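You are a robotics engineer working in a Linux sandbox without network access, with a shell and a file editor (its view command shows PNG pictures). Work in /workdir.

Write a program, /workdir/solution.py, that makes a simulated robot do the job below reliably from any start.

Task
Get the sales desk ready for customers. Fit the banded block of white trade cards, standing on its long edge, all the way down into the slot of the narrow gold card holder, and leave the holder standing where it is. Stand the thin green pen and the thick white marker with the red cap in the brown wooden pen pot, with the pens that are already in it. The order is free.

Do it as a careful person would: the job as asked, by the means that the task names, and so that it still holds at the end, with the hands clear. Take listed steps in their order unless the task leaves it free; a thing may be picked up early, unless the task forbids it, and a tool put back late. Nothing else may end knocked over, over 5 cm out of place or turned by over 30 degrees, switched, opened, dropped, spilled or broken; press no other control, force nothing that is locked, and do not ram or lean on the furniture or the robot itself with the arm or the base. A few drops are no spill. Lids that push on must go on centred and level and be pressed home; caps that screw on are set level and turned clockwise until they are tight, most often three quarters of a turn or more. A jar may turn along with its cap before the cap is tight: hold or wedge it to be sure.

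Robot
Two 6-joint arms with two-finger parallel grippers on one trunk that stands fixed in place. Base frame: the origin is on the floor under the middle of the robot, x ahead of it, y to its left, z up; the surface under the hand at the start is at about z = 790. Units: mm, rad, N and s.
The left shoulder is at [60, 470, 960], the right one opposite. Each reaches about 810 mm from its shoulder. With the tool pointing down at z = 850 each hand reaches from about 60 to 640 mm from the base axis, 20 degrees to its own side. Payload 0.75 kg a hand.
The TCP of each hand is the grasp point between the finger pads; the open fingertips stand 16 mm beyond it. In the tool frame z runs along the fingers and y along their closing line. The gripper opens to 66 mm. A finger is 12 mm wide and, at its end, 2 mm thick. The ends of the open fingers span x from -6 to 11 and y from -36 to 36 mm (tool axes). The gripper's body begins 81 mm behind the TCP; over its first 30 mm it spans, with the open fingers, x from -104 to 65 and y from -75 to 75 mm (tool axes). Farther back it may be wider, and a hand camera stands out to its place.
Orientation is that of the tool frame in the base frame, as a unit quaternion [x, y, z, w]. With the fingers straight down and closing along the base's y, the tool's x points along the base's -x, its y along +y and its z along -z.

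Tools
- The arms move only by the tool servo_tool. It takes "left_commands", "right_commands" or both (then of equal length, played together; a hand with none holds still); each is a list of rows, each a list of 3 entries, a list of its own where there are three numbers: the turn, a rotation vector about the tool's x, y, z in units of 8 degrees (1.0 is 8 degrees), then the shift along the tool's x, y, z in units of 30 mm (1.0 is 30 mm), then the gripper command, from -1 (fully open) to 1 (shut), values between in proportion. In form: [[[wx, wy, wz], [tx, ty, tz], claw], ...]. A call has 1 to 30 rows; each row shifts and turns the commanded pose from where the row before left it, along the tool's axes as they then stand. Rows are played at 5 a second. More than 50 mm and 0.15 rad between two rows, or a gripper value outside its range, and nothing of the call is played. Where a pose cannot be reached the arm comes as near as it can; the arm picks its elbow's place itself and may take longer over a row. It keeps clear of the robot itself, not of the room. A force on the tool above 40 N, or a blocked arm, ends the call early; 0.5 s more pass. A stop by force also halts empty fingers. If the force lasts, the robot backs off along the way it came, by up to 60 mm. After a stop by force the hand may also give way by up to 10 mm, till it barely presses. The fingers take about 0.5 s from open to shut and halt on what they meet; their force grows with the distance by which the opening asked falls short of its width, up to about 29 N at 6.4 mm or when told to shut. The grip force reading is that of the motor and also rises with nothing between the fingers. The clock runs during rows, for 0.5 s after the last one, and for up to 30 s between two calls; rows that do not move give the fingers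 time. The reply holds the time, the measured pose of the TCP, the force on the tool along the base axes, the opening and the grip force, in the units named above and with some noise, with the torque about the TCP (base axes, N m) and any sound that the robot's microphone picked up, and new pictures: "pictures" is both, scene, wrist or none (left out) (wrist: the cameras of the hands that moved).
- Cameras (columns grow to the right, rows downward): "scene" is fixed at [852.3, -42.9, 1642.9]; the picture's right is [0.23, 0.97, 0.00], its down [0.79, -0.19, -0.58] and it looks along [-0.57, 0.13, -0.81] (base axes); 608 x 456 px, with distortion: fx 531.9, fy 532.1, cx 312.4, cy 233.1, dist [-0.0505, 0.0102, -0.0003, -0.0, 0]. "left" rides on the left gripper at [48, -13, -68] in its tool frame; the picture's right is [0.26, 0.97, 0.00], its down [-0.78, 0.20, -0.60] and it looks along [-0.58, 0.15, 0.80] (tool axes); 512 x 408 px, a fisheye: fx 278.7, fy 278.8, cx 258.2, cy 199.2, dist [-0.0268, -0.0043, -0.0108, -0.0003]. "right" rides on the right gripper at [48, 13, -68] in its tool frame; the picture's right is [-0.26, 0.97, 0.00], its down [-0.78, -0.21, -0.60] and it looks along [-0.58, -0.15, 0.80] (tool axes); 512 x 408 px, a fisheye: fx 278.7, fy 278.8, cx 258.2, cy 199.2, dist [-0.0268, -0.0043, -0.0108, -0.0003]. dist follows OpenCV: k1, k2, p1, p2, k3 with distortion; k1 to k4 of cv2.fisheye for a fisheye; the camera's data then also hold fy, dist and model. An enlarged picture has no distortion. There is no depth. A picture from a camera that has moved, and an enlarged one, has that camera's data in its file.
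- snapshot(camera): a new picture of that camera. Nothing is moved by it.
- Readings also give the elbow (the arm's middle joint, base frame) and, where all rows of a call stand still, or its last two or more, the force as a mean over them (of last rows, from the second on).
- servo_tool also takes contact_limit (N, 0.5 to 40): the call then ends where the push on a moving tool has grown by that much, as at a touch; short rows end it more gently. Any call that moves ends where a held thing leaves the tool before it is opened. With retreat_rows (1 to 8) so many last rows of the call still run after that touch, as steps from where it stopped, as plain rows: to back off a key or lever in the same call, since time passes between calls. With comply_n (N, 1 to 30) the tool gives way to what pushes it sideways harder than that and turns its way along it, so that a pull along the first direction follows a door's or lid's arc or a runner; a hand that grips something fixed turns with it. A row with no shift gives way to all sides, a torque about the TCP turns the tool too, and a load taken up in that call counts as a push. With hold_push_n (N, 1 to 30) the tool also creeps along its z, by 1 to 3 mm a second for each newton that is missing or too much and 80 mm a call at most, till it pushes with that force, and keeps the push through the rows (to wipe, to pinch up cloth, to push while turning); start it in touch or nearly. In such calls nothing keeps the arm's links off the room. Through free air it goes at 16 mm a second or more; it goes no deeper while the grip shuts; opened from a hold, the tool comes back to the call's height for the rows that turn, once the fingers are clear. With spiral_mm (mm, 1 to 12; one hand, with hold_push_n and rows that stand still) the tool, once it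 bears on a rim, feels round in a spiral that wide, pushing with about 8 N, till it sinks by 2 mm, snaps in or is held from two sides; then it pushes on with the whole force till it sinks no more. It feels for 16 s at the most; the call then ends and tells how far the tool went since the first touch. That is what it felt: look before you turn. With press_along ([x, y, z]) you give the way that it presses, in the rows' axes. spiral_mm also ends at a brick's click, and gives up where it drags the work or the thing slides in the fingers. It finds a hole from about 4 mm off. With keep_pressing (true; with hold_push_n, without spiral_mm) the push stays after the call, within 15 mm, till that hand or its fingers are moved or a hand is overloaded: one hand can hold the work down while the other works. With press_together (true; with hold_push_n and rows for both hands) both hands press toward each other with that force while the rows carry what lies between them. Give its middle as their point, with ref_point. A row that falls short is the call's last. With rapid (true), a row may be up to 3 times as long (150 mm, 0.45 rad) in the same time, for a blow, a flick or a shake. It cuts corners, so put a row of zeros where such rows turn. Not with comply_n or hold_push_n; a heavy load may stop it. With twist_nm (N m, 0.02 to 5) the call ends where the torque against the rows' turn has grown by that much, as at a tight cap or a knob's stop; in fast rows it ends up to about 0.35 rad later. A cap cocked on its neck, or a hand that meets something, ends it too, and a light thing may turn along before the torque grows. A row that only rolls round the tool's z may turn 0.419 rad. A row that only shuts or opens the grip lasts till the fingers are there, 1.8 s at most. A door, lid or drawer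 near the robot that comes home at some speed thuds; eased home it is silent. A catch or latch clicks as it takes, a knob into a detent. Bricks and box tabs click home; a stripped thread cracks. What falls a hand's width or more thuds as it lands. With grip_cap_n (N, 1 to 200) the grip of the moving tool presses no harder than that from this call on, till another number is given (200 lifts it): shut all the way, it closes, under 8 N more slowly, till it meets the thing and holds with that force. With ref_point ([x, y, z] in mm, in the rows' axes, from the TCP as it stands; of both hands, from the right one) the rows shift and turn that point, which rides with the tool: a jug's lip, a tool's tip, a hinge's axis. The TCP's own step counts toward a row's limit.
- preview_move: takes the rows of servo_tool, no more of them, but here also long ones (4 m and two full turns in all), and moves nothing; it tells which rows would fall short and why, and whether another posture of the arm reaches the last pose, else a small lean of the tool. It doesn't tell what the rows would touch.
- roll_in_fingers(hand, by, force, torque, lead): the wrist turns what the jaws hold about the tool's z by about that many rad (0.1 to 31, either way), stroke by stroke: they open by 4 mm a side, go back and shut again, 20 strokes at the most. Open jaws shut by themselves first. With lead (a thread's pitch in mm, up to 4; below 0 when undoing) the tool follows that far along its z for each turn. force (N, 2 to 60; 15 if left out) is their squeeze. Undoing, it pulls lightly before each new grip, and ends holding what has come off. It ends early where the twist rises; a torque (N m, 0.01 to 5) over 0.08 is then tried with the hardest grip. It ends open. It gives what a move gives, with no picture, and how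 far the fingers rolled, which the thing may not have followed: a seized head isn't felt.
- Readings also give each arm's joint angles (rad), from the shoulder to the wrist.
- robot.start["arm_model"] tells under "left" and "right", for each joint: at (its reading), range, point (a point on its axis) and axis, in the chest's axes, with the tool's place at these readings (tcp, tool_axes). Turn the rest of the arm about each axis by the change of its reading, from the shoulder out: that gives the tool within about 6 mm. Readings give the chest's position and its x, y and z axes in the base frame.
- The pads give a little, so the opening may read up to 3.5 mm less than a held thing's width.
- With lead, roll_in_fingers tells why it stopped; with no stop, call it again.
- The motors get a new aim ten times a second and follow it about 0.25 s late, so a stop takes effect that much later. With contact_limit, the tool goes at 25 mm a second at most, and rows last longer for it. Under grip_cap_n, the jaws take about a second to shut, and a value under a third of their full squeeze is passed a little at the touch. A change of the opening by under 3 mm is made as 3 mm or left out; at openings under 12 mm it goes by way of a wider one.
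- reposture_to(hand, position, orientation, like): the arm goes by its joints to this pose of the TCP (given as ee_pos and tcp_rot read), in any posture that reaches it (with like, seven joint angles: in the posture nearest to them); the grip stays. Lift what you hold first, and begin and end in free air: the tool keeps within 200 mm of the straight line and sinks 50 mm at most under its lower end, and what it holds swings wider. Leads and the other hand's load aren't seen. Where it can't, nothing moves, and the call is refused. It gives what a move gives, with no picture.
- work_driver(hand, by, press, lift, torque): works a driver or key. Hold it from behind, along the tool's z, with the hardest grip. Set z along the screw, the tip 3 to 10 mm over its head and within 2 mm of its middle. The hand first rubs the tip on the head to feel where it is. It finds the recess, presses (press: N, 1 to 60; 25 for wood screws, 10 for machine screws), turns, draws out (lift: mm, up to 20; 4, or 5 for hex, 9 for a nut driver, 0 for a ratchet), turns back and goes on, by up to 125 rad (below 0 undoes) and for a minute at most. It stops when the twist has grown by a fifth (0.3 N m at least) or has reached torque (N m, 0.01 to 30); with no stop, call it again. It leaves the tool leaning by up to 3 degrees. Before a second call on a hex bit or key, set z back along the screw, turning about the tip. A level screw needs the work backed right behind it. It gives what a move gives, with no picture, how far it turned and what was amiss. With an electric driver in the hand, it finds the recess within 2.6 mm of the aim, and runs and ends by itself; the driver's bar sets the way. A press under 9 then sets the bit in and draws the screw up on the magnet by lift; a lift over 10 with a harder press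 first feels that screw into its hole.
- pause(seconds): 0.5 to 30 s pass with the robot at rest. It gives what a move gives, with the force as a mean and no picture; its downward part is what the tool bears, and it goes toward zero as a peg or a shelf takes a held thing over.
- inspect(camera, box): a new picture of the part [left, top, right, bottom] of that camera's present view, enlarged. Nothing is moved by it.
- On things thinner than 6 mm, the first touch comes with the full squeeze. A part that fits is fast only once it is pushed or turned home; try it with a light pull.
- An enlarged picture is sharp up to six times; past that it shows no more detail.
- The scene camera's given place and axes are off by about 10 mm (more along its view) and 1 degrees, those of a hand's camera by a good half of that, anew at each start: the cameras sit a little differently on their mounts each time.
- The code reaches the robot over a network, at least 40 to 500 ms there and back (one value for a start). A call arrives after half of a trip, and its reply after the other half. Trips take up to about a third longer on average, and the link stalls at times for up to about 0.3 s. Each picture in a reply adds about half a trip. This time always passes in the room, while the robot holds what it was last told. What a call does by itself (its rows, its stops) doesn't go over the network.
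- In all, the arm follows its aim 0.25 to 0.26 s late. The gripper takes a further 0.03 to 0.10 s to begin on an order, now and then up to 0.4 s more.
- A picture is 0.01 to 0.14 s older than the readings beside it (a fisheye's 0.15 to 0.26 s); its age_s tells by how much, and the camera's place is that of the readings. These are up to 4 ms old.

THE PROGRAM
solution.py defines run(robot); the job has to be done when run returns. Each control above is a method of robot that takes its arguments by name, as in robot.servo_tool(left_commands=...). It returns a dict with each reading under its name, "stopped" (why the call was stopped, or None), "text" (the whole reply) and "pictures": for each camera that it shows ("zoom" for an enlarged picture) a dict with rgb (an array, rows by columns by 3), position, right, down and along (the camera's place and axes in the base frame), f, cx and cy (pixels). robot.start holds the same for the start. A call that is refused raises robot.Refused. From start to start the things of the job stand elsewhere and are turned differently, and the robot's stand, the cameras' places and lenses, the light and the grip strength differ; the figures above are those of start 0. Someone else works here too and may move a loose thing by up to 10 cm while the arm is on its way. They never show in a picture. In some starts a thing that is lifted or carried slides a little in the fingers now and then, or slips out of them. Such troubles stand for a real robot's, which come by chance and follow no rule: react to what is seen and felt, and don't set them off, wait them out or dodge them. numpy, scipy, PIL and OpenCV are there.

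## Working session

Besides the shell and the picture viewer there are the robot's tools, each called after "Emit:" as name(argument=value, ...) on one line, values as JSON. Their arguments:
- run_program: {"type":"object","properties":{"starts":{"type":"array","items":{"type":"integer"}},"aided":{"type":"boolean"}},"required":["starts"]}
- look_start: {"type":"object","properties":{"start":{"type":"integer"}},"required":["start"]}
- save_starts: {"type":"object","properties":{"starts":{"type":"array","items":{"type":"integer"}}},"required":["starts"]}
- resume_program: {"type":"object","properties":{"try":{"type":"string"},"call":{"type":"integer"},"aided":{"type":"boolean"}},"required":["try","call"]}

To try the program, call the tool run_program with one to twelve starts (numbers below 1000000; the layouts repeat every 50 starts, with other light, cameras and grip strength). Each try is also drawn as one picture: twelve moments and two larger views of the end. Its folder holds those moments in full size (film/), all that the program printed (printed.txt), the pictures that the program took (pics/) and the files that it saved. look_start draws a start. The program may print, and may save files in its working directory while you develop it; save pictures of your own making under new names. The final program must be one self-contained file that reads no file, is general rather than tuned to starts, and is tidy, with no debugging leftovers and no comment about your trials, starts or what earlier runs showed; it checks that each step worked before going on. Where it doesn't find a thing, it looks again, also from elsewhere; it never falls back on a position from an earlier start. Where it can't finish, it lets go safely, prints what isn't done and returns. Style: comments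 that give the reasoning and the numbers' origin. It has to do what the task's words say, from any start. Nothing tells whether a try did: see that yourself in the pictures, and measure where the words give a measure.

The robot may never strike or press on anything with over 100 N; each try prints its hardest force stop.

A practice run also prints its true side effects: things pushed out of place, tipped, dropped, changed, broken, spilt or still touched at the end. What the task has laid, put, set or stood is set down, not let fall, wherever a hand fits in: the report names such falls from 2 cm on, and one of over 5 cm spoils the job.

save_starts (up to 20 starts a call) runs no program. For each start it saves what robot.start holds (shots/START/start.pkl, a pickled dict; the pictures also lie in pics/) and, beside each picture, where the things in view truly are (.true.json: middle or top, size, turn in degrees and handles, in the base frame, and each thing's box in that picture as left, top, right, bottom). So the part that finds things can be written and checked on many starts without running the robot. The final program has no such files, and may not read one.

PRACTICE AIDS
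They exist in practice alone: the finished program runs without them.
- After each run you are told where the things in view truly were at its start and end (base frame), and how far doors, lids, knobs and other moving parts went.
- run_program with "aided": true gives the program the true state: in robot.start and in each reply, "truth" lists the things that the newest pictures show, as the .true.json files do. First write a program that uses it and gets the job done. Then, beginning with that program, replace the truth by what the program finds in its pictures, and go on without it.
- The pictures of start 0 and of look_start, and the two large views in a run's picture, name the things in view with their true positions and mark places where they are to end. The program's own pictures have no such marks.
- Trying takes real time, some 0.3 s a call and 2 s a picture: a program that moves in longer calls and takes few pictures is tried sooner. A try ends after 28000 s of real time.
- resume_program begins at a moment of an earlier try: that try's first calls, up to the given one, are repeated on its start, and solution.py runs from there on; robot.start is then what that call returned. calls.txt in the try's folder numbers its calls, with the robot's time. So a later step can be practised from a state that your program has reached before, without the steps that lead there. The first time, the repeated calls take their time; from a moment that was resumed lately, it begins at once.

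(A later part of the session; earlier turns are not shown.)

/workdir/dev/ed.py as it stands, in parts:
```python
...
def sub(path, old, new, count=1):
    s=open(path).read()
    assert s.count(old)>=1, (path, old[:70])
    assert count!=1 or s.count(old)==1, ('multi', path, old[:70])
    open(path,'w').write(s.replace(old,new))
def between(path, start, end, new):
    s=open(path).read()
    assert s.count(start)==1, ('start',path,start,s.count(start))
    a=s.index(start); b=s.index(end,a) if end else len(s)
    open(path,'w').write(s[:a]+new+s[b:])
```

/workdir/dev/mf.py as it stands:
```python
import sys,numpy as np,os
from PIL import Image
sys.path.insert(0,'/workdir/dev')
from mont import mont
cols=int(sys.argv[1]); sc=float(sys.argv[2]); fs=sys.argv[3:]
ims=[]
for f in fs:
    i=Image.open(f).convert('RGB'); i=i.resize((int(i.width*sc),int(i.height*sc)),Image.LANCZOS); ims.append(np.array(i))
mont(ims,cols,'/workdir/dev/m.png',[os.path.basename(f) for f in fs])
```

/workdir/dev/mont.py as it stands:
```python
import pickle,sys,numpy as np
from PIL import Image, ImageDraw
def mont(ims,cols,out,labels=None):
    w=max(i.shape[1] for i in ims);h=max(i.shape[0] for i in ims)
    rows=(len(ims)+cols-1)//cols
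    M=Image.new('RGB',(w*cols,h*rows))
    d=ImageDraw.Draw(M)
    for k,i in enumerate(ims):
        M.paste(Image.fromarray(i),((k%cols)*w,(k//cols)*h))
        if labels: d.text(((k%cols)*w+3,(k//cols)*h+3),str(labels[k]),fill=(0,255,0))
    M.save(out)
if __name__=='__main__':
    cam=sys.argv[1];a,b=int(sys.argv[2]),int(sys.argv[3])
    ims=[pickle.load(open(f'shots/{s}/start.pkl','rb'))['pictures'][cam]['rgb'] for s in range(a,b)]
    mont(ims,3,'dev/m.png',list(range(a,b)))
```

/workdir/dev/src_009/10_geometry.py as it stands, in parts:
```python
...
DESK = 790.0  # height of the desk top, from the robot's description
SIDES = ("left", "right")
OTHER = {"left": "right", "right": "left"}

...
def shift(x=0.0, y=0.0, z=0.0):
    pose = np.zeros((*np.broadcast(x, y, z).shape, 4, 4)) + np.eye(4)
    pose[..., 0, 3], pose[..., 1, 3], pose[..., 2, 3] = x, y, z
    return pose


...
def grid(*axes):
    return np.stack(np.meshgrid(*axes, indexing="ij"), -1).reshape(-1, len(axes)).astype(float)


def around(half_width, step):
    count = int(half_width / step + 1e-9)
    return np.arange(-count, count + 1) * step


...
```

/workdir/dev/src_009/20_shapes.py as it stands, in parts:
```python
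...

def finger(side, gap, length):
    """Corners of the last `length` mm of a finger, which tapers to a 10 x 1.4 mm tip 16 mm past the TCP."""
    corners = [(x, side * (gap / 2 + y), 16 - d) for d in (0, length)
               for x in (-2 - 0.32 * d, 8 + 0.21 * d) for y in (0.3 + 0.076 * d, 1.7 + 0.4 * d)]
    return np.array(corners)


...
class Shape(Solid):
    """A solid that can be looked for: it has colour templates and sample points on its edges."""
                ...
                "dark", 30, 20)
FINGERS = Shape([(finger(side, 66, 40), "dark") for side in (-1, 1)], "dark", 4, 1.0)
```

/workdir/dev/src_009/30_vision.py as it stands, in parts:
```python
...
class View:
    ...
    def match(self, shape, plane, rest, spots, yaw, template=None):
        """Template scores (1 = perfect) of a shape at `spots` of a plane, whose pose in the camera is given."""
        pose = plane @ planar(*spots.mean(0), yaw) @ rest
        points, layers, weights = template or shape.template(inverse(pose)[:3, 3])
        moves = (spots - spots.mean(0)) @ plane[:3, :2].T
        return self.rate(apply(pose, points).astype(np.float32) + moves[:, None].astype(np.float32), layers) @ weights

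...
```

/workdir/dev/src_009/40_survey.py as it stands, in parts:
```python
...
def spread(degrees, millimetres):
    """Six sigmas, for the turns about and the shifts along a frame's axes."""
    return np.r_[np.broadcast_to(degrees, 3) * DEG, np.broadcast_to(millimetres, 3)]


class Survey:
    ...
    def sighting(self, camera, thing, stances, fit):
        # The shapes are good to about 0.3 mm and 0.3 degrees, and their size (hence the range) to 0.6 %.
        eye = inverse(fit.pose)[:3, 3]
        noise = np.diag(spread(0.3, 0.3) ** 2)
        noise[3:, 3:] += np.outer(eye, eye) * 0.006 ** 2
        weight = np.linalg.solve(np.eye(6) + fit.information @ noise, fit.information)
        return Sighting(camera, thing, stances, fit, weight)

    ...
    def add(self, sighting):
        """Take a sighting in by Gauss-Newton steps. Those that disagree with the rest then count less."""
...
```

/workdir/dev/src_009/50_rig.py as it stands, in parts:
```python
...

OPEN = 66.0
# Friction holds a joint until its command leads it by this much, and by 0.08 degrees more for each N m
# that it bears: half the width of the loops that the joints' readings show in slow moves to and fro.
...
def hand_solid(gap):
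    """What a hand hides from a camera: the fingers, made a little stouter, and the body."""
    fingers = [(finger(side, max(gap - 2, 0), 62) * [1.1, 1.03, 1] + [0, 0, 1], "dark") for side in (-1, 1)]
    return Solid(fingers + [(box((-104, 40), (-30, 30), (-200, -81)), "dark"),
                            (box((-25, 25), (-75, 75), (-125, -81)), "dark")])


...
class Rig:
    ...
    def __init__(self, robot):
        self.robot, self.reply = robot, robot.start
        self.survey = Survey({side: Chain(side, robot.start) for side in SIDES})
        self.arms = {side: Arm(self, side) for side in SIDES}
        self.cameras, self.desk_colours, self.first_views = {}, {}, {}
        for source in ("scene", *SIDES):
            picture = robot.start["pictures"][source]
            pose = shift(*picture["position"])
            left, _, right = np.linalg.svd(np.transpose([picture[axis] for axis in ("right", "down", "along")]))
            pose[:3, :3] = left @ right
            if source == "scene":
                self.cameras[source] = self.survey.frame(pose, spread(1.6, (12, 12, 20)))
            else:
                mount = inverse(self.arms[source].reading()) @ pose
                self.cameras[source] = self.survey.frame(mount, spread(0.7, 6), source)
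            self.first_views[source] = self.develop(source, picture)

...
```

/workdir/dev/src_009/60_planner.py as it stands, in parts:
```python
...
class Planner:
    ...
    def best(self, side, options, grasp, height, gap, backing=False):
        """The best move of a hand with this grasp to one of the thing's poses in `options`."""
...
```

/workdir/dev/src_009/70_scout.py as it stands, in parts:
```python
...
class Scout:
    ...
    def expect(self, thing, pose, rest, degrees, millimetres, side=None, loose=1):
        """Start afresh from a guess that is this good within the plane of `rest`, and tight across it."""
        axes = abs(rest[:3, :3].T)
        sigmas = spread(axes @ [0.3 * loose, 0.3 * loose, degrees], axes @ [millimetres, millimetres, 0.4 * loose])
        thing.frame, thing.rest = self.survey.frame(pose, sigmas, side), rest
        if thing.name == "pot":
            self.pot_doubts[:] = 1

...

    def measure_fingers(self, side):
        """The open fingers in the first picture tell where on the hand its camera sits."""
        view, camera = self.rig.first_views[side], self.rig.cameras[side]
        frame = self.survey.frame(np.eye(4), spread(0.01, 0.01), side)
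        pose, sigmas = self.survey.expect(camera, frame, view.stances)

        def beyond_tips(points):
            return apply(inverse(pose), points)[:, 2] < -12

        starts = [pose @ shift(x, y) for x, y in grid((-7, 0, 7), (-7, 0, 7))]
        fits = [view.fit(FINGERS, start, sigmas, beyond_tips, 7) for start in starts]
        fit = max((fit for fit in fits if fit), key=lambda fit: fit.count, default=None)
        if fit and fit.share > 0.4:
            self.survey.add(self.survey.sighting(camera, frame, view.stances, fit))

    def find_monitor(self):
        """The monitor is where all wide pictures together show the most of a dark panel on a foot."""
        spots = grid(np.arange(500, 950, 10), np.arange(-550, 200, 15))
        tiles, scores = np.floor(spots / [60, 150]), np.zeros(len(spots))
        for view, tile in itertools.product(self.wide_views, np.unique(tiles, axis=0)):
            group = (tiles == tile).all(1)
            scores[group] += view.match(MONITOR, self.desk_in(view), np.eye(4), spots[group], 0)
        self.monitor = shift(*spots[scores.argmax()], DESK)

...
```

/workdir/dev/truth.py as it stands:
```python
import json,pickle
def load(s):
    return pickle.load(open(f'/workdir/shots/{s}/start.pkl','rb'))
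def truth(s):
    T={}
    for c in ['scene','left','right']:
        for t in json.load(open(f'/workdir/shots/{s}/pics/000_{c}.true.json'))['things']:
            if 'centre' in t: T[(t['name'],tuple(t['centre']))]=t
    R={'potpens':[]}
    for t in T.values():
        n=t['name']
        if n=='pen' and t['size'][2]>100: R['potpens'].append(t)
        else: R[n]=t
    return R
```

```bash
cd /workdir; cat src/80_job.py; cat dev/t30.py; cat dev/rp.py; cat dev/build.sh
```

```text
# ---------------------------------------------------------------------------------------------------
# The job
# ---------------------------------------------------------------------------------------------------

# Where an idle hand waits and watches: on its own side, over everything on the desk, short of the monitor.
WAITING = {"left": (290, 360, 1040), "right": (290, -360, 1040)}
CAMERAS = ("scene", *SIDES)


class Job:
    def __init__(self, robot):
        self.rig = Rig(robot)
        self.scout, self.survey, self.arms = Scout(self.rig), self.rig.survey, self.rig.arms
        self.things = self.scout.things
        self.random = np.random.default_rng(0)
        self.widths = {}  # across which each thing was last gripped
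        self.seats = {}  # the pose of each thing that has been put home, in the frame of its home

    # Getting about

    def load(self, side):
        return next((kind for kind in KINDS if self.things[kind.name].hand() == side), None)

    def obstacles(self, side, careful):
        """All that a hand has to keep off: the other arm too and, if careful, the height of any lost thing."""
        other = self.arms[OTHER[side]]
        _, _, elbow, _, wrist, _, tool = other.chain.frames(other.posture())
        obstacles = self.scout.obstacles() + [rod_obstacle(*apply(tool, [[-15, 0, -70], [-15, 0, -130]]), 100),
                                              rod_obstacle(wrist[:3, 3], elbow[:3, 3], 60)]
        heights = [160 if name == "pot" else 60 for name, thing in self.things.items() if not thing.frame]
        if careful and heights:
            obstacles.append(block_obstacle(shift(z=DESK), box((0, 900), (-900, 900), (0, max(heights)))))
        return obstacles

    def go(self, side, posture, careful=True):
        arm, load = self.arms[side], self.load(side)
        balls = hand_balls(arm.gap())
        if load:
            balls = np.vstack([balls, carried(self.survey.local(self.things[load.name].frame), load.balls)])
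        if abs(arm.posture() - posture).max() > 3 * DEG:
            arm.travel(find_route(arm, posture, balls, self.obstacles(side, careful)))

    def mount(self, side):
        return self.survey.local(self.rig.cameras[side])

    def wait(self, side, target=DESK_MIDDLE):
        """Take a hand to its waiting place, with `target` in the part of its view that the fingers leave."""
        arm = self.arms[side]
        yaw, pitch = grid(around(120, 5) * DEG, np.arange(0, 70, 5) * DEG).T
        tools = shift(*WAITING[side]) @ turn("z", yaw) @ turn("y", np.pi - pitch)
        postures, costs = arm.chain.solve(tools)
        sights = unit(apply(inverse(tools @ self.mount(side)), target))
        costs = 0.05 * costs[:, 0] + np.linalg.norm(sights - unit(np.array([0, -0.25, 1])), axis=1)
        if abs(arm.posture() - postures[costs.argmin(), 0]).max() > 8 * DEG:
            self.go(side, postures[costs.argmin(), 0])
        if arm.claw > -1 and not self.load(side):
            arm.grip(OPEN)

    def viewpoints(self, side, target, nearest, farthest):
        """Random clear postures from which a hand's camera has a point in the free part of its view."""
        count, uniform = 1500, self.random.uniform
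        tools = (turn("z", uniform(-np.pi, np.pi, count)) @ turn("y", np.pi + uniform(-0.7, 1.0, count))
                 @ turn("x", uniform(-0.5, 0.5, count)))
        sights = unit(np.c_[uniform(-0.2, 0.2, count), uniform(-0.45, -0.05, count), np.ones(count)])
        sights = apply(self.mount(side), sights * uniform(nearest, farthest, (count, 1)))
        tools[:, :3, 3] = target - np.einsum("nij,nj->ni", tools[:, :3, :3], sights)
        postures, costs = self.arms[side].chain.solve(tools)
        keep = (costs[:, 0] < 2) & (abs(postures[:, 0, 3]) < 1.3) & (tools[:, 2, 3] > DESK + 105)
        gaps = clearance(tools[keep], hand_balls(OPEN) + [0, 0, 0, 15], self.obstacles(side, True))
        return postures[keep, 0][gaps > 35][:80]

    # Surveying

    def study(self, thing, sides, farthest, worth):
        """Measure a thing from the posture of these hands that is worth the most, if any is worth anything."""
        self.find(thing)
        target = apply(self.scout.pose(thing.name), thing.shape.middle)
        best, best_worth = None, 0
        for side in sides:
            arm = self.arms[side]
            for posture in self.viewpoints(side, target, 150 + thing.shape.radius / 2, farthest):
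                stances = {**self.rig.stances(), side: Stance(posture - arm.error(), arm.play)}
                value = worth(side, stances) * self.scout.exposed(side, thing, stances)[0] ** 3
                value /= 4 + np.linalg.norm(posture - arm.posture())
                if value > best_worth:
                    best, best_worth = (side, posture), value
        if best is None:
            return None
        side, posture = best
        self.wait(OTHER[side])
        self.go(side, posture)
        result = self.scout.measure(thing, side)
        if result is False and not self.scout.measure(thing, "scene"):
            thing.frame = None
        return bool(result)

    def calibrate(self, side):
        """Learn an arm's errors from four views of the holder, those that the survey is least sure about."""
        holder, seen = self.things["holder"], 0

        def doubt(side, stances):
            return np.linalg.norm(self.survey.expect(self.rig.cameras[side], holder.frame, stances)[1][3:])

        self.wait(OTHER[side])
        for _ in range(7):
            if seen < 4 and self.study(holder, [side], 330, doubt):
                seen += 1
                if self.things["cards"].frame:
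                    self.scout.measure(self.things["cards"], side)

    def study_pot(self):
        """Look into the pot from all sides that promise to show 12 degrees or more of a gap between its pens."""
        def gain(side, stances):
            return max(self.scout.pot_doubts @ self.scout.against_desk(side, stances) - 4, 0)

        for _ in range(4):
            if self.study(self.things["pot"], SIDES, 520, gain) is None:
                break

    def find(self, thing):
        """Search for a lost thing: with the fixed camera, from the waiting places, then from close by."""
        if thing.frame:
            return
        for side in SIDES:
            self.wait(side)
        if self.scout.search(thing, CAMERAS):
            return
        for y, x in itertools.product((250, 60, -130, -330), (400, 570)):
            side = "left" if y > 0 else "right"
            side = OTHER[side] if self.load(side) else side
            self.wait(OTHER[side])
            postures = self.viewpoints(side, np.array([x, y, DESK]), 280, 380)
            if len(postures):
                self.go(side, postures[abs(postures - self.arms[side].posture()).sum(1).argmin()])
                if self.scout.search(thing, [side]):
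                    return
        raise Setback(f"can't find the {thing.name}")

    def confirm(self, thing, sources):
        """Measure a thing with these cameras. If it has been moved, they search for it."""
        results = [self.scout.measure(thing, source) for source in sources]
        return any(results) or False in results and self.scout.search(thing, sources)

    def prepare(self):
        """Find the things, and learn the errors of each arm by looking at the holder from many sides."""
        for side in SIDES:
            self.scout.measure_fingers(side)
        for thing in self.things.values():
            self.scout.hunt(thing, self.rig.first_views["scene"], thing.rests[:1])
        for side in SIDES:
            self.wait(side)
        self.scout.wide_views += [self.rig.snapshot(side) for side in SIDES]
        self.scout.find_monitor()
        for name in ("pot", "holder"):
            self.find(self.things[name])
        for side in SIDES:
            self.calibrate(side)
            self.scout.find_monitor()

    # Picking and putting

    def planner(self, kind):
        self.find(self.things[kind.home])
        return Planner(kind, self.survey.chains, self.scout.obstacles(kind.name), self.scout.pose(kind.home),
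                       self.scout.free_spots())

    def pick(self, kind):
        thing = self.things[kind.name]
        # Someone may have moved a thing since it was last seen.
        for other in self.things.values():
            if other.frame and other.name not in self.seats:
                self.confirm(other, ["scene"])
        for name in ("holder", "pot"):
            self.find(self.things[name])
        if kind.home == "pot":
            self.study_pot()
        for _ in range(4):
            self.find(thing)
            before = self.scout.pose(kind.name)
            plan = self.planner(kind).pick(before)
            side, arm = plan.pick.side, self.arms[plan.pick.side]
            self.wait(OTHER[side], self.scout.pose(kind.home)[:3, 3] if plan.last else plan.put.tool[:3, 3])
            self.go(side, plan.pick.posture, careful=False)
            if not (self.confirm(thing, [side]) or thing.frame and self.confirm(thing, ["scene", OTHER[side]])):
                thing.frame = None
                continue
            distance, angle = apart(before, self.scout.pose(kind.name))
            if distance < 10 and angle < 6 * DEG:
                break
        else:
            raise Setback(f"can't catch up with the {kind.name}")
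        tool = self.scout.pose(kind.name) @ inverse(before) @ plan.pick.tool
        arm.grip(plan.width + PICK_ROOM)
        arm.settle(shift(z=PICK_HEIGHT - 8) @ tool, 4)
        arm.lower(tool)
        if arm.miss(tool) > 3.5 or arm.above(tool) < -3.5:
            arm.slide(shift(z=15) @ tool)
            arm.lower(tool)
        arm.relax()
        arm.grip(0)
        # The fingers centre the thing and square it to themselves; only its place between them is as it lay.
        offset = untwist(inverse(arm.pose()) @ tool)
        self.widths[kind.name] = plan.width
        self.take(thing, side, twist(offset * [0, 1, 0, 1, 0, 1]) @ inverse(plan.grasp))
        self.check_grip(thing)
        arm.slide(shift(z=PICK_HEIGHT) @ arm.pose())
        return plan

    def take(self, thing, side, pose):
        """From now on the thing rides on a hand, free to slide and turn between the fingertips."""
        self.scout.expect(thing, pose, turn("x", np.pi / 2) @ shift(-3, 0, -10) @ pose, 4, 3, side, loose=2)

    def is_gripped(self, thing):
        # The pads give, so the opening may read up to 3.5 mm less than the width.
        return -4.5 < self.arms[thing.hand()].gap() - self.widths[thing.name] < 3

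    def check_grip(self, thing):
        if not self.is_gripped(thing):
            raise Setback(f"the fingers have lost the {thing.name}")

    def measure_held(self, thing):
        """The grasp as it is now: the thing may have slid since it was last seen."""
        self.check_grip(thing)
        side = thing.hand()
        self.take(thing, side, self.survey.local(thing.frame))
        if not any([self.scout.measure(thing, source) for source in (side, "scene", OTHER[side])]):
            raise Setback(f"can't see the {thing.name} in the fingers")
        return inverse(self.survey.local(thing.frame))

    def put(self, kind, plan=None):
        """Bring the thing in the hand home, or to a stop on the way."""
        thing, home = self.things[kind.name], self.things[kind.home]
        side, width = thing.hand(), self.widths[kind.name]
        arm, grasp = self.arms[side], inverse(self.survey.local(thing.frame))
        move, last = (plan.put, plan.last) if plan else (None, None)
        for _ in range(4):
            if move is None:
                move, last = self.planner(kind).onward(side, grasp, width, ANY_TILT)
                if not np.isfinite(move.cost):
                    raise Setback(f"there is no place for the {kind.name}")
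            base = self.scout.pose(kind.home) if last else np.eye(4)
            place = inverse(base) @ move.tool @ inverse(grasp)
            self.go(side, move.posture, careful=False)
            self.check_grip(thing)
            if last and not self.confirm(home, ["scene", OTHER[side]]):
                home.frame = None
                raise Setback(f"can't see the {kind.home}")
            grasp = self.measure_held(thing)
            base = self.scout.pose(kind.home) if last else base
            distance, angle = apart(move.tool, base @ place @ grasp)
            if distance < 12 and angle < 5 * DEG:
                break
            move = None
        else:
            raise Setback(f"can't hold the {kind.name} steady")
        arm.settle(shift(z=move.height) @ base @ place @ grasp, 3)
        if last:
            # Just outside the opening, look once more.
            arm.lower(shift(z=kind.entry) @ base @ place @ grasp)
            grasp = self.measure_held(thing)
            base = self.scout.pose(kind.home)
            arm.settle(shift(z=kind.entry) @ base @ place @ grasp, 1.5)
        arm.lower(base @ place @ grasp)
        self.check_grip(thing)
        self.let_go(kind, last)

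    def let_go(self, kind, at_home):
        thing = self.things[kind.name]
        arm, pose = self.arms[thing.hand()], self.scout.pose(kind.name)
        arm.relax()
        arm.grip(self.widths[kind.name] + (RELEASE_ROOM if at_home else PICK_ROOM))
        if at_home:
            self.seats[kind.name] = inverse(self.scout.pose(kind.home)) @ pose
            self.expect_at_home(kind)
        else:
            rest = kind.nearest_rest(pose)
            plane = pose @ inverse(rest)
            yaw = np.arctan2(plane[1, 0], plane[0, 0])
            self.scout.expect(thing, shift(z=DESK) @ planar(*pose[:2, 3], yaw) @ rest, rest, 5, 4)
        arm.slide(arm.pose() @ shift(z=-45))
        arm.slide(shift(z=30) @ arm.pose(), 10)

    # Checking

    def expect_at_home(self, kind):
        pose = self.scout.pose(kind.home) @ self.seats[kind.name]
        self.scout.expect(self.things[kind.name], pose, shift(*-pose[:3, 3]) @ pose, 3, 4, loose=10)

    def is_home(self, kind):
        """Look whether a thing that was put home is there. If not, it is marked as still to be done."""
        if kind.name not in self.seats:
            return False
        thing, home = self.things[kind.name], self.things[kind.home]
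        for side in SIDES:
            self.wait(side, apply(self.scout.pose(kind.home), home.shape.middle))
        if kind.home == "pot":
            self.scout.pot_doubts[:] = 1  # the pens in it may have shifted
        if not self.confirm(home, CAMERAS):
            home.frame = None
            self.find(home)
        self.expect_at_home(kind)
        if kind.home == "pot":
            # Only an end sticks out, too little for an edge fit.
            glimpses = [self.scout.glimpse(thing, source, 21, 0.08) for source in CAMERAS]
            seen = any(glimpse and glimpse.quality > 0.4 for glimpse in glimpses)
        else:
            seen = any([self.scout.measure(thing, source) for source in CAMERAS])
        if not seen and not self.scout.search(thing, CAMERAS):
            print(f"The {kind.name}: let go in the {kind.home}, but not seen there or anywhere else.")
            self.expect_at_home(kind)
        if not kind.is_seated(inverse(self.scout.pose(kind.home)) @ self.scout.pose(kind.name)):
            del self.seats[kind.name]
        return kind.name in self.seats

    def recover(self):
        """After a setback: forget what has left the fingers, and lift the hands out of any tight place."""
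        self.rig.call("pause", seconds=1.0)
        for side, arm in self.arms.items():
            load = self.load(side)
            if load and not self.is_gripped(self.things[load.name]):
                self.things[load.name].frame = load = None
            if not load and arm.claw > 0.9:
                arm.grip(max(arm.gap(), 15) + RELEASE_ROOM)
            lowest = self.scout.pose(load.name)[2, 3] - SHAPES[load.name].radius if load else arm.pose()[2, 3]
            pot = self.things["pot"].frame
            in_pot = pot and np.linalg.norm((self.scout.pose("pot") - arm.pose())[:2, 3]) < 70
            if lowest < DESK + (160 if in_pot else 50):
                arm.slide(shift(z=DESK + (165 if in_pot else 60) - lowest) @ arm.pose())

    def attempt(self, step, *arguments):
        """Run a step. A setback is reported and recovered from, as far as that works."""
        try:
            step(*arguments)
            return True
        except Setback as setback:
            print(f"Setback: {setback}.")
        for _ in range(2):
            try:
                self.recover()
                break
            except Setback as setback:
                print(f"Setback while backing off: {setback}.")
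        return False

    def advance(self, kind):
        """One move of a thing, toward its home or into it."""
        self.put(kind, None if self.things[kind.name].hand() else self.pick(kind))
        self.is_home(kind)

    def set_aside(self, kind):
        """Put down what can't be brought home: on a free part of the desk, or else right where it is."""
        thing = self.things[kind.name]
        side, grasp = thing.hand(), inverse(self.survey.local(thing.frame))
        move = self.planner(kind).stop(side, grasp, self.widths[kind.name], ANY_TILT)
        if np.isfinite(move.cost):
            self.go(side, move.posture, careful=False)
        arm = self.arms[side]
        lowest = apply(self.scout.pose(kind.name), thing.shape.corners)[:, 2].min()
        with suppress(Setback):  # if it is held up, it rests on something
            arm.lower(shift(z=DESK + 2 - lowest) @ arm.pose())
        self.let_go(kind, False)

    def work(self):
        any(self.attempt(self.prepare) for _ in range(3))
        # A second round redoes what has failed or what later work has undone.
        for _ in range(2):
            for kind in KINDS:
                for _ in range(6):
                    if kind.name not in self.seats:
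                        self.attempt(self.advance, kind)
                if self.things[kind.name].hand():
                    self.attempt(self.set_aside, kind)
            for kind in KINDS[:-1]:
                self.attempt(self.is_home, kind)
            if len(self.seats) == len(KINDS):
                break
        for side in SIDES:
            self.attempt(self.wait, side)
        for kind in KINDS:
            print(f"The {kind.name}: {'' if kind.name in self.seats else 'NOT '}in the {kind.home}.")


def run(robot):
    Job(robot).work()
"""finger fits in the first pictures"""
import sys,time;sys.path.insert(0,'/workdir/dev')
from sol import *
from truth import *
from mont import mont
np.set_printoptions(precision=1,suppress=True,linewidth=200)
class R:
    Refused=Exception
    def __init__(s,n): s.start=load(n)
ims=[];names=[]
for n in map(int,sys.argv[1:]) if len(sys.argv)>1 else range(30):
    rig=Rig(R(n));sc=Scout(rig);o=f'{n}'
    for side in SIDES:
        k=len(sc.survey.sightings);sc.measure_fingers(side);im=rig.first_views[side].rgb.astype(np.uint8).copy()
        if len(sc.survey.sightings)>k:
            f=sc.survey.sightings[-1].fit;o+=f' | {side} {f.share:.2f} {f.count} {sc.survey.values[rig.cameras[side].block]*[57,57,57,1,1,1]}'
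            for x,y in rig.first_views[side].pixels(apply(f.pose,FINGERS.edges(inverse(f.pose)[:3,3])[0])): cv2.circle(im,(int(x),int(y)),1,(0,255,255),-1)
            if f.share<0.8 or len(sys.argv)>1: ims.append(im);names.append(f'{n}{side}')
        else: o+=f' | {side} none';ims.append(im);names.append(f'{n}{side}')
    print(o,flush=True)
mont(ims[:12],4,'/workdir/dev/m.png',names)
"""replay a logged run with the very code that made it, up to a call"""
import sys,pickle,importlib,numpy as np,cv2
sys.path.insert(0,'/workdir/dev')
class Done(BaseException): pass
def unpack(r):
    r=dict(r);r['pictures']={k:{**p,'rgb':cv2.imdecode(p['rgb'],1)} for k,p in r['pictures'].items()};return r
class Replay:
    class Refused(Exception): pass
    def __init__(s,run,last):
        s.L=pickle.load(open(f'/workdir/runs/{run}/log.pkl','rb'));s.start=unpack(s.L[0][2]);s.n=0;s.last=last
    def __getattr__(s,name):
        def f(**k):
            s.n+=1
            if s.n>s.last or s.n>=len(s.L): raise Done()
            n,kk,r=s.L[s.n]
            assert n==name,(s.n,n,name)
            if isinstance(r,str): raise s.Refused(r)
            return unpack(r)
        return f
def replay(mod,run,last):
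    S=importlib.import_module(mod);r=Replay(run,last);job=S.Job(r)
    try: job.work()
    except Done: pass
    return S,job,r
#!/bin/bash
cd /workdir
cat src/[0-9]*.py > dev/sol.py
if [ "$1" = dev ]; then cat dev/sol.py src/dev_tail.py ${2:+src/$2} > solution.py; elif [ "$1" = final ]; then cp dev/sol.py solution.py; fi
python3 -m py_compile dev/sol.py
```

```bash
cd /workdir; export OMP_NUM_THREADS=1; dev/build.sh; timeout 600 python3 dev/t30.py
```

```text
0 | left 0.97 177 [-0.2 -0.1 -0.4 -3.3  5.8  6.4] | right 0.99 196 [ 0.1  0.3  0.5  4.2  1.2 -0.7]
1 | left 0.99 184 [ 0.1 -0.3  0.4 -5.6 -1.6  0.7] | right 0.97 182 [-0.1  0.5 -0.3 -0.5  4.4  5. ]
2 | left 0.98 170 [ 0.2 -0.1 -0.5 -0.5 -2.3  2.5] | right 0.98 212 [ 0.4 -0.2 -0.3 -5.7 -2.8 -6.7]
3 | left 0.98 189 [ 0.5  0.   0.2  0.5  0.8 -0.8] | right 0.98 130 [ 0.2  0.2  0.3 -2.9 -0.4 11.2]
4 | left 1.00 212 [-0.1 -0.3  0.1 -0.6  0.8 -3.7] | right 0.99 162 [-0.2  0.  -0.3 -6.6  2.   6.2]
5 | left 0.99 180 [ 0.6 -0.4 -0.2  1.5 -3.9 -1.7] | right 0.99 155 [ 0.  -0.  -0.2 -2.8  2.5  9.1]
6 | left 0.99 175 [ 0.5 -0.1  0.  -1.2 -5.1 -1.5] | right 1.00 154 [0.  0.  0.7 2.2 2.2 7.1]
7 | left 0.98 185 [ 0.4 -0.4 -0.1 -7.3 -2.6 -1.2] | right 0.97 151 [ 0.   0.1  0.2 -2.6 -1.6  5.4]
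8 | left 0.99 205 [ 0.  -0.4 -0.3 -0.6 -0.2 -4.3] | right 0.97 121 [-0.1  0.3  0.1  4.3  0.6 13.8]
9 | left 0.97 188 [-0.   0.1 -0.2  0.5 -3.5 -2.9] | right 0.99 215 [ 0.   0.6  0.4  2.9  2.1 -3.6]
10 | left 1.00 199 [ 0.2 -0.2 -0.5  0.9  1.1 -1.3] | right 0.98 182 [ 0.2  0.   0.3  3.1  1.2 -1.5]
11 | left 0.40 132 [  0.   -0.4   0.5   4.9   7.8 -13.7] | right 0.97 162 [ 0.4  0.1  0.5  1.9 -4.3  0.7]
12 | left 1.00 220 [ 0.3 -0.1  0.3  1.   2.  -5.2] | right 0.98 255 [ 0.3  0.3  0.4  0.7  7.7 -7.9]
13 | left 0.99 202 [ 0.4 -0.1 -0.5  1.8 -0.6 -5.7] | right 1.00 176 [ 0.5  0.2 -0.3  0.4 -1.6 -0.2]
14 | left 0.74 276 [  0.5  -0.2  -0.3  -2.8  -0.1 -17.7] | right 1.00 202 [  0.5   0.8   0.1  -0.9  -6.8 -10.9]
15 | left 0.98 174 [ 0.1  0.2 -0.5  2.1  1.6  4.3] | right 0.99 118 [-0.5  0.3  0.1 -1.4  4.6 19.3]
16 | left 0.99 214 [ 0.  -0.1 -0.8  1.4  0.8 -6. ] | right 0.99 189 [0.3 0.2 0.1 1.7 4.1 3.3]
17 | left 0.99 191 [-0.2 -0.4 -0.3 -4.7  5.8 -1.3] | right 0.98 196 [0.  0.3 0.5 2.2 2.3 0.3]
18 | left 0.95 136 [ 0.1 -0.2 -0.2 -0.6 -0.5 10.8] | right 0.99 194 [ 0.5  0.6  0.   8.5  1.  -0. ]
19 | left 0.95 188 [ 0.2  0.  -0.   7.9  1.4 -4.7] | right 0.99 201 [ 0.1  0.3 -0.1  2.3  4.   0.8]
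20 | left 0.65 127 [ 0.4 -0.2  2.2  8.5  8.2 -6. ] | right 0.99 216 [ 0.2  0.5 -0.1 -5.4  2.4 -6.5]
21 | left 0.95 146 [-0.2 -0.3  0.1 -2.1  0.2  8.4] | right 0.99 221 [-0.2  0.2 -0.  -0.4  3.5 -3.1]
22 | left 0.99 168 [ 0.1  0.1 -0.2  1.1  1.1  6. ] | right 0.99 198 [-0.2  0.5  0.2  1.1 -1.9 -2.7]
23 | left 1.00 206 [ 0.7 -0.5  0.1 -2.4  0.2 -4.1] | right 0.97 165 [ 0.3  0.1  0.8 -0.5  0.8  4.8]
24 | left 0.99 181 [ 0.2  0.  -0.1 -0.4 -0.4  1.4] | right 0.71 238 [  0.3   0.1  -0.1  -3.3   4.3 -14.3]
25 | left 0.73 265 [  0.1   0.1  -0.5   4.2   3.9 -12.9] | right 0.98 163 [ 0.2  0.2  0.4  2.6 -3.5 -2.2]
26 | left 0.95 143 [ 0.1 -0.3 -0.4  3.2  1.8  9. ] | right 0.98 129 [-0.2  0.   0.1 -5.6 -5.1  9.2]
27 | left 1.00 204 [ 0.1 -0.2  0.1 -4.5  3.5 -0.2] | right 0.98 190 [ 0.3  0.5  0.1  4.9  2.9 -0.4]
28 | left 0.54 147 [  0.6   0.1   2.4   5.    2.1 -14.4] | right 0.98 198 [0.4 0.2 0.5 4.6 3.9 0.1]
29 | left 0.53 169 [  0.4   0.1   1.5   4.1  14.2 -11.2] | right 0.97 147 [ 0.2  0.1 -0.1 -3.7 -2.9  6. ]
```

```bash
cd /workdir; export OMP_NUM_THREADS=1; cat dev/ed.py; cat > /tmp/e1.py <<'EOF'
import sys;sys.path.insert(0,'/workdir/dev')
from ed import *
sub('src/20_shapes.py','''def finger(side, gap, length):
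    """Corners of the last `length` mm of a finger, which tapers to a 10 x 1.4 mm tip 16 mm past the TCP."""
    corners = [(x, side * (gap / 2 + y), 16 - d) for d in (0, length)
''','''def finger(side, gap, depths):
    """Corners of a finger between two distances from its tip, which is 10 x 1.4 mm and 16 mm past the TCP."""
    corners = [(x, side * (gap / 2 + y), 16 - d) for d in depths
''')
sub('src/20_shapes.py','''FINGERS = Shape([(finger(side, 66, 40), "dark") for side in (-1, 1)], "dark", 4, 1.0)
''','''# Only the last 28 mm of the open fingers have so simple a shape.
FINGERS = Shape([(finger(side, OPEN, depths), paint) for side in (-1, 1)
                 for depths, paint in (((0, 28), "dark"), ((28, 40), "any"))], "dark", 4, 1.0)
''')
sub('src/50_rig.py','''OPEN = 66.0
''','')
sub('src/10_geometry.py','''SIDES = ("left", "right")
''','''OPEN = 66.0  # the widest opening of the fingers
SIDES = ("left", "right")
''')
sub('src/50_rig.py','finger(side, max(gap - 2, 0), 62)','finger(side, max(gap - 2, 0), (0, 62))')
sub('src/50_rig.py','spread(0.7, 6), source','spread(0.7, (5, 5, 9)), source')
between('src/70_scout.py','    def measure_fingers(self, side):','    def find_monitor(self):','''    def measure_fingers(self, side):
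        """The open fingers tell where on the hand its camera sits, in the picture that sets them off best."""
        camera, frame = self.rig.cameras[side], self.survey.frame(np.eye(4), spread(0.01, 0.01), side)
        spots, fits = grid(around(16, 1.5), around(16, 1.5)), []
        for view in (view for view in self.wide_views if view.source == side):
            pose, sigmas = self.survey.expect(camera, frame, view.stances)
            for plane in shift(z=around(21, 7)) @ pose:
                scores = view.match(FINGERS, plane, np.eye(4), spots, 0)
                fits.append((view, view.fit(FINGERS, plane @ shift(*spots[scores.argmax()]), sigmas, None, 2.5)))
        # A right fit has over 90 % of its samples on edges; one that follows a seam of the desk has under 70 %.
        fits = [(view, fit) for view, fit in fits if fit and fit.share > 0.8]
        if fits:
            view, fit = max(fits, key=lambda each: each[1].share * each[1].count ** 0.1)
            self.survey.add(self.survey.sighting(camera, frame, view.stances, fit))

''')
sub('src/80_job.py','''        for side in SIDES:
            self.scout.measure_fingers(side)
        for thing in self.things.values():
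''','''        for thing in self.things.values():
''')
sub('src/80_job.py','''        self.scout.find_monitor()
        for name in ("pot", "holder"):
''','''        for side in SIDES:
            self.scout.measure_fingers(side)
        self.scout.find_monitor()
        for name in ("pot", "holder"):
''')
EOF
python3 /tmp/e1.py; dev/build.sh; time timeout 600 python3 dev/t30.py
```

```text
import re
def sub(path, old, new, count=1):
    s=open(path).read()
    assert s.count(old)>=1, (path, old[:70])
    assert count!=1 or s.count(old)==1, ('multi', path, old[:70])
    open(path,'w').write(s.replace(old,new))
def between(path, start, end, new):
    s=open(path).read()
    assert s.count(start)==1, ('start',path,start,s.count(start))
    a=s.index(start); b=s.index(end,a) if end else len(s)
    open(path,'w').write(s[:a]+new+s[b:])
0 | left 0.94 180 [-0.1 -0.1 -0.4 -3.3  5.9  6.5] | right 0.99 185 [ 0.1  0.3  0.5  4.2  1.2 -0.7]
1 | left 0.98 190 [ 0.2 -0.3  0.4 -5.5 -1.6  0.7] | right 0.95 182 [-0.1  0.5 -0.3 -0.5  4.4  5.1]
2 | left 0.96 190 [ 0.2 -0.1 -0.4 -0.5 -2.2  2.5] | right 0.98 186 [ 0.4 -0.2 -0.3 -5.6 -2.7 -6.8]
3 | left 0.96 181 [ 0.5  0.   0.2  0.5  0.8 -0.8] | right 0.99 185 [ 0.3  0.3  0.3 -3.  -0.3 11.2]
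4 | left 0.99 187 [-0.1 -0.3  0.1 -0.7  0.8 -3.7] | right 0.99 183 [-0.3 -0.  -0.3 -6.6  1.9  6.2]
5 | left 0.99 186 [ 0.6 -0.4 -0.2  1.5 -3.9 -1.7] | right 0.96 189 [ 0.1 -0.  -0.2 -2.8  2.6  9.1]
6 | left 0.97 185 [ 0.6 -0.1  0.  -1.2 -5.  -1.5] | right 1.00 178 [-0.1 -0.   0.7  2.2  2.   7.1]
7 | left 0.96 189 [ 0.4 -0.4 -0.1 -7.2 -2.5 -1.2] | right 0.96 180 [ 0.1  0.1  0.2 -2.6 -1.6  5.4]
8 | left 0.98 180 [ 0.  -0.4 -0.3 -0.6 -0.2 -4.4] | right 0.95 186 [-0.1  0.4  0.1  4.2  0.7 13.8]
9 | left 0.96 184 [-0.   0.1 -0.2  0.5 -3.5 -3. ] | right 0.99 186 [ 0.   0.5  0.4  3.   2.2 -3.6]
10 | left 0.99 185 [ 0.2 -0.2 -0.5  0.9  1.1 -1.3] | right 0.99 169 [ 0.1  0.   0.3  3.1  1.2 -1.5]
11 | left 0.97 190 [-0.1 -0.   0.2 -3.5 -0.6 12.4] | right 0.97 185 [ 0.5  0.1  0.5  1.9 -4.2  0.7]
12 | left 0.98 184 [ 0.3 -0.1  0.3  0.9  2.  -5.2] | right 0.94 185 [ 0.3  0.2  0.4  0.8  7.8 -8.1]
13 | left 0.99 174 [ 0.4 -0.1 -0.5  1.8 -0.6 -5.8] | right 1.00 179 [ 0.6  0.2 -0.3  0.3 -1.6 -0.2]
14 | left 0.98 183 [  0.5  -0.2  -0.4  -2.9  -0.2 -17.9] | right 1.00 177 [  0.5   0.8   0.1  -0.9  -6.8 -11. ]
15 | left 0.98 185 [ 0.1  0.2 -0.5  2.1  1.6  4.4] | right 0.98 188 [-0.6  0.4  0.2 -1.7  4.5 19.3]
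16 | left 0.97 179 [ 0.1 -0.  -0.8  1.2  0.9 -6.1] | right 0.97 187 [0.3 0.2 0.  1.7 4.2 3.3]
17 | left 0.99 160 [-0.2 -0.4 -0.3 -4.6  5.9 -1.3] | right 0.98 187 [0.  0.2 0.5 2.2 2.3 0.3]
18 | left 0.96 186 [ 0.1 -0.2 -0.2 -0.5 -0.5 10.8] | right 0.96 189 [ 0.5  0.6  0.   8.5  1.1 -0.1]
19 | left 0.96 161 [ 0.2  0.1 -0.   7.7  1.4 -4.9] | right 0.99 184 [ 0.1  0.3 -0.1  2.3  4.   0.8]
20 | left 0.96 180 [-0.1 -0.  -0.1  0.6 -1.8 16.5] | right 0.99 170 [ 0.1  0.3 -0.1 -5.   2.2 -6.6]
21 | left 0.98 182 [-0.3 -0.4  0.  -2.   0.1  8.5] | right 0.99 187 [-0.2  0.2 -0.  -0.3  3.5 -3.1]
22 | left 0.97 190 [ 0.1  0.1 -0.2  1.1  1.2  6.1] | right 0.99 189 [-0.1  0.5  0.2  1.1 -1.8 -2.7]
23 | left 1.00 186 [ 0.8 -0.5  0.1 -2.4  0.2 -4.1] | right 0.94 183 [ 0.3  0.1  0.8 -0.5  0.9  4.8]
24 | left 0.99 185 [ 0.2  0.1 -0.1 -0.4 -0.4  1.4] | right 0.99 150 [  0.2   0.1  -0.1  -3.3   4.2 -14.5]
25 | left 0.96 182 [  0.2   0.1  -0.5   4.2   4.1 -13.1] | right 0.98 162 [ 0.2  0.2  0.4  2.5 -3.5 -2.2]
26 | left 0.96 177 [ 0.2 -0.5 -0.4  3.4  1.9  9. ] | right 0.98 187 [-0.3  0.1  0.2 -5.7 -5.3  9.2]
27 | left 0.99 186 [ 0.1 -0.2  0.1 -4.4  3.5 -0.2] | right 0.97 178 [ 0.3  0.5  0.1  4.9  2.9 -0.4]
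28 | left 0.97 180 [ 0.2 -0.3  0.2  0.3 -4.6  3.5] | right 0.97 179 [0.4 0.2 0.5 4.6 3.8 0.1]
29 | left 0.98 167 [ 0.1 -0.   0.1 -0.9  6.   6.9] | right 0.98 186 [ 0.3  0.1 -0.1 -3.8 -2.7  6. ]Traceback (most recent call last):
  File "/workdir/dev/t30.py", line 21, in <module>
    mont(ims[:12],4,'/workdir/dev/m.png',names)
    ~~~~^^^^^^^^^^^^^^^^^^^^^^^^^^^^^^^^^^^^^^^
  File "/workdir/dev/mont.py", line 4, in mont
    w=max(i.shape[1] for i in ims);h=max(i.shape[0] for i in ims)
ValueError: max() iterable argument is empty

real	0m14.526s
user	0m14.188s
sys	0m0.250s
```

```bash
cd /workdir; sed -i 's/spots, fits = grid(around(16, 1.5), around(16, 1.5)), \[\]/spots, fits = grid(around(20, 1.6), around(20, 1.6)), []/' src/70_scout.py; grep -n "pot/scene\|hunt failed\|PRINT" runs/009_start5/dev.txt | cut -c1-190 | head -50; grep -n "holder/scene\|hunt failed\|PRINT" runs/009_start21/dev.txt | cut -c1-190 | head -40
```

```text
2:[2 0s] #2 pot/scene False q 0.38/0.45/0.99 mv 5,0 
3:[3 0s] #3 pot/scene False q 0.16/0.24/1.00 mv 14,0 
4:[4 0s] #4 pot/scene False q 0.24/0.47/1.00 mv 4,0 
5:[4 0s] hunt failed pot scene
10:[15 19s] #8 pot/scene False q 0.40/0.47/0.99 mv 5,0 
11:[15 19s] pot/scene hidden
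12:[16 19s] #9 pot/scene False q 0.20/0.44/1.00 mv 9,0 
13:[16 19s] hunt failed pot scene
37:[56 94s] #28 pot/scene False q 0.38/0.46/0.99 mv 4,0 
38:[58 94s] #29 pot/scene False q 0.37/0.45/0.99 mv 6,0 
39:[58 94s] pot/scene hidden
40:[59 94s] #30 pot/scene False q 0.21/0.47/1.00 mv 12,0 
41:[59 94s] hunt failed pot scene
42:[59 94s] hunt failed pot scene
46:[66 105s] #34 pot/scene False q 0.41/0.49/0.99 mv 5,0 
47:[66 105s] pot/scene hidden
48:[67 105s] #35 pot/scene False q 0.22/0.44/1.00 mv 3,0 
49:[67 105s] hunt failed pot scene
82:[117 163s] #57 pot/scene False q 0.37/0.44/0.98 mv 9,0 
83:[119 163s] #58 pot/scene False q 0.39/0.46/0.99 mv 5,0 
84:[119 163s] pot/scene hidden
85:[120 163s] #59 pot/scene False q 0.22/0.44/1.00 mv 4,0 
86:[120 163s] hunt failed pot scene
87:[120 163s] hunt failed pot scene
90:[126 172s] #62 pot/scene False q 0.37/0.46/0.99 mv 5,0 
91:[126 172s] pot/scene hidden
92:[127 172s] #63 pot/scene False q 0.21/0.45/1.00 mv 0,0 
93:[127 172s] hunt failed pot scene
113:[176 260s] #74 pot/scene False q 0.38/0.46/0.99 mv 5,0 
114:[178 260s] #75 pot/scene False q 0.37/0.44/0.99 mv 5,0 
115:[178 260s] pot/scene hidden
116:[178 260s] pot/scene hidden
117:[179 260s] #76 pot/scene False q 0.21/0.46/1.00 mv 13,0 
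118:[179 260s] hunt failed pot scene
119:[179 260s] hunt failed pot scene
122:[188 274s] #79 pot/scene False q 0.36/0.43/0.99 mv 3,0 
123:[188 274s] pot/scene hidden
124:[189 274s] #80 pot/scene False q 0.22/0.43/1.00 mv 1,0 
125:[189 274s] hunt failed pot scene
140:[227 361s] #89 pot/scene False q 0.35/0.43/0.97 mv 4,0 
152:[254 398s] #97 pot/scene False q 0.41/0.48/0.99 mv 4,0 
160:[261 398s] #104 pot/scene False q 0.40/0.47/0.99 mv 3,0 
161:[263 398s] #105 pot/scene False q 0.39/0.46/0.99 mv 1,0 
162:[263 398s] pot/scene hidden
163:[264 398s] #106 pot/scene False q 0.21/0.43/1.00 mv 4,0 
164:[264 398s] hunt failed pot scene
165:[264 398s] hunt failed pot scene
167:[271 410s] #108 pot/scene False q 0.41/0.48/0.99 mv 3,0 
168:[271 410s] pot/scene hidden
169:[272 410s] #109 pot/scene False q 0.21/0.44/1.00 mv 10,0 
1:[1 0s] #1 holder/scene True q 0.87/0.97/1.00 mv 1,-2 sg 72.3 sh 0.80 n 265 res 1 f66 at [528. 141. 817.] yaw -4 err [ 10.1 -17.8   0.2]
28:[44 87s] #18 holder/scene True q 0.94/0.94/1.00 mv 1,0 sg 2.3 sh 0.82 n 269 res 2 f66 at [521. 157. 817.] yaw -4 err [ 2.8 -1.7  0. ]
45:[72 135s] holder/scene hidden
56:[88] PRINT Setback: the left arm was stopped: stopped in row 7 (left hand): the held thing left the tool; the commanded pose is now the measured one.
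58:[91 165s] #31 holder/scene True q 0.83/0.83/0.56 mv 1,0 sg 1.6 sh 0.90 n 172 res 1 f66 at [522. 158. 817.] yaw -3 err [ 3.7 -1.2 -0.2]
68:[112 207s] #37 holder/scene True q 0.95/0.95/0.97 mv 1,0 sg 1.4 sh 0.88 n 259 res 2 f66 at [522. 158. 817.] yaw -3 err [ 3.6 -1.3 -0.2]
80:[132 231s] #45 holder/scene True q 0.84/0.84/0.53 mv 1,0 sg 1.3 sh 0.92 n 262 res 5 f66 at [522. 158. 817.] yaw -3 err [ 3.9 -1.3 -0.2]
87:[138 231s] #51 holder/scene True q 0.86/0.87/0.55 mv 0,-1 sg 1.2 sh 0.92 n 267 res 4 f66 at [523. 157. 817.] yaw -4 err [ 4.8 -1.8 -0.1]
106:[175 297s] #61 holder/scene False q 0.30/0.31/0.55 mv 1,1 
107:[176 297s] hunt failed holder scene
108:[176 297s] hunt failed holder scene
112:[186 310s] #65 holder/scene None q 0.55/0.56/0.94 mv 2,-1 
113:[187 310s] #66 holder/scene True q 0.87/0.87/0.53 mv 4,0 sg 60.0 sh 0.87 n 256 res 7 f348 at [521. 158. 817.] yaw -3 err [ 3.5 -0.8  0.2]
130:[219 368s] #73 holder/scene False q 0.35/0.35/0.55 mv 0,-1 
131:[221 368s] #74 holder/scene False q 0.27/0.28/0.92 mv 7,8 
132:[222 368s] #75 holder/scene False q 0.44/0.47/0.57 mv 6,5 
133:[223 368s] #76 holder/scene False q 0.31/0.33/0.76 mv 5,-6 
134:[223 368s] hunt failed holder scene
135:[223 368s] hunt failed holder scene
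139:[233 382s] #80 holder/scene None q 0.55/0.60/0.94 mv 2,4 
140:[234 382s] #81 holder/scene True q 0.84/0.84/0.55 mv 3,2 sg 60.0 sh 0.90 n 266 res 7 f444 at [521. 158. 817.] yaw -3 err [ 3.3 -0.8  0.2]
166:[282 449s] #97 holder/scene True q 0.86/0.86/0.55 mv 0,-1 sg 1.1 sh 0.92 n 263 res 6 f444 at [521. 158. 817.] yaw -3 err [ 2.5 -0.8  0.2]
199:[342 535s] hunt failed pen scene
200:[343 535s] hunt failed pen left
201:[344 535s] hunt failed pen right
202:[344 535s] hunt failed pen scene
203:[344 535s] hunt failed pen left
204:[344 535s] hunt failed pen right
205:[344] PRINT The pen: let go in the pot, but not seen there or anywhere else.
207:[347 542s] #117 holder/scene True q 0.86/0.86/0.55 mv 0,-1 sg 1.0 sh 0.93 n 267 res 4 f444 at [520. 159. 817.] yaw -3 err [ 2.3 -0.4  0.2]
221:[362] PRINT The cards: in the holder.
222:[362] PRINT The marker: in the pot.
223:[362] PRINT The pen: in the pot.
```

```bash
cd /workdir; python3 dev/mf.py 3 1 runs/009_start5/ov/002.jpg runs/009_start5/ov/028.jpg runs/009_start21/ov/061.jpg runs/009_start21/ov/073.jpg runs/009_start21/ov/066.jpg runs/009_start21/ov/097.jpg
```

```text
(no output)
```

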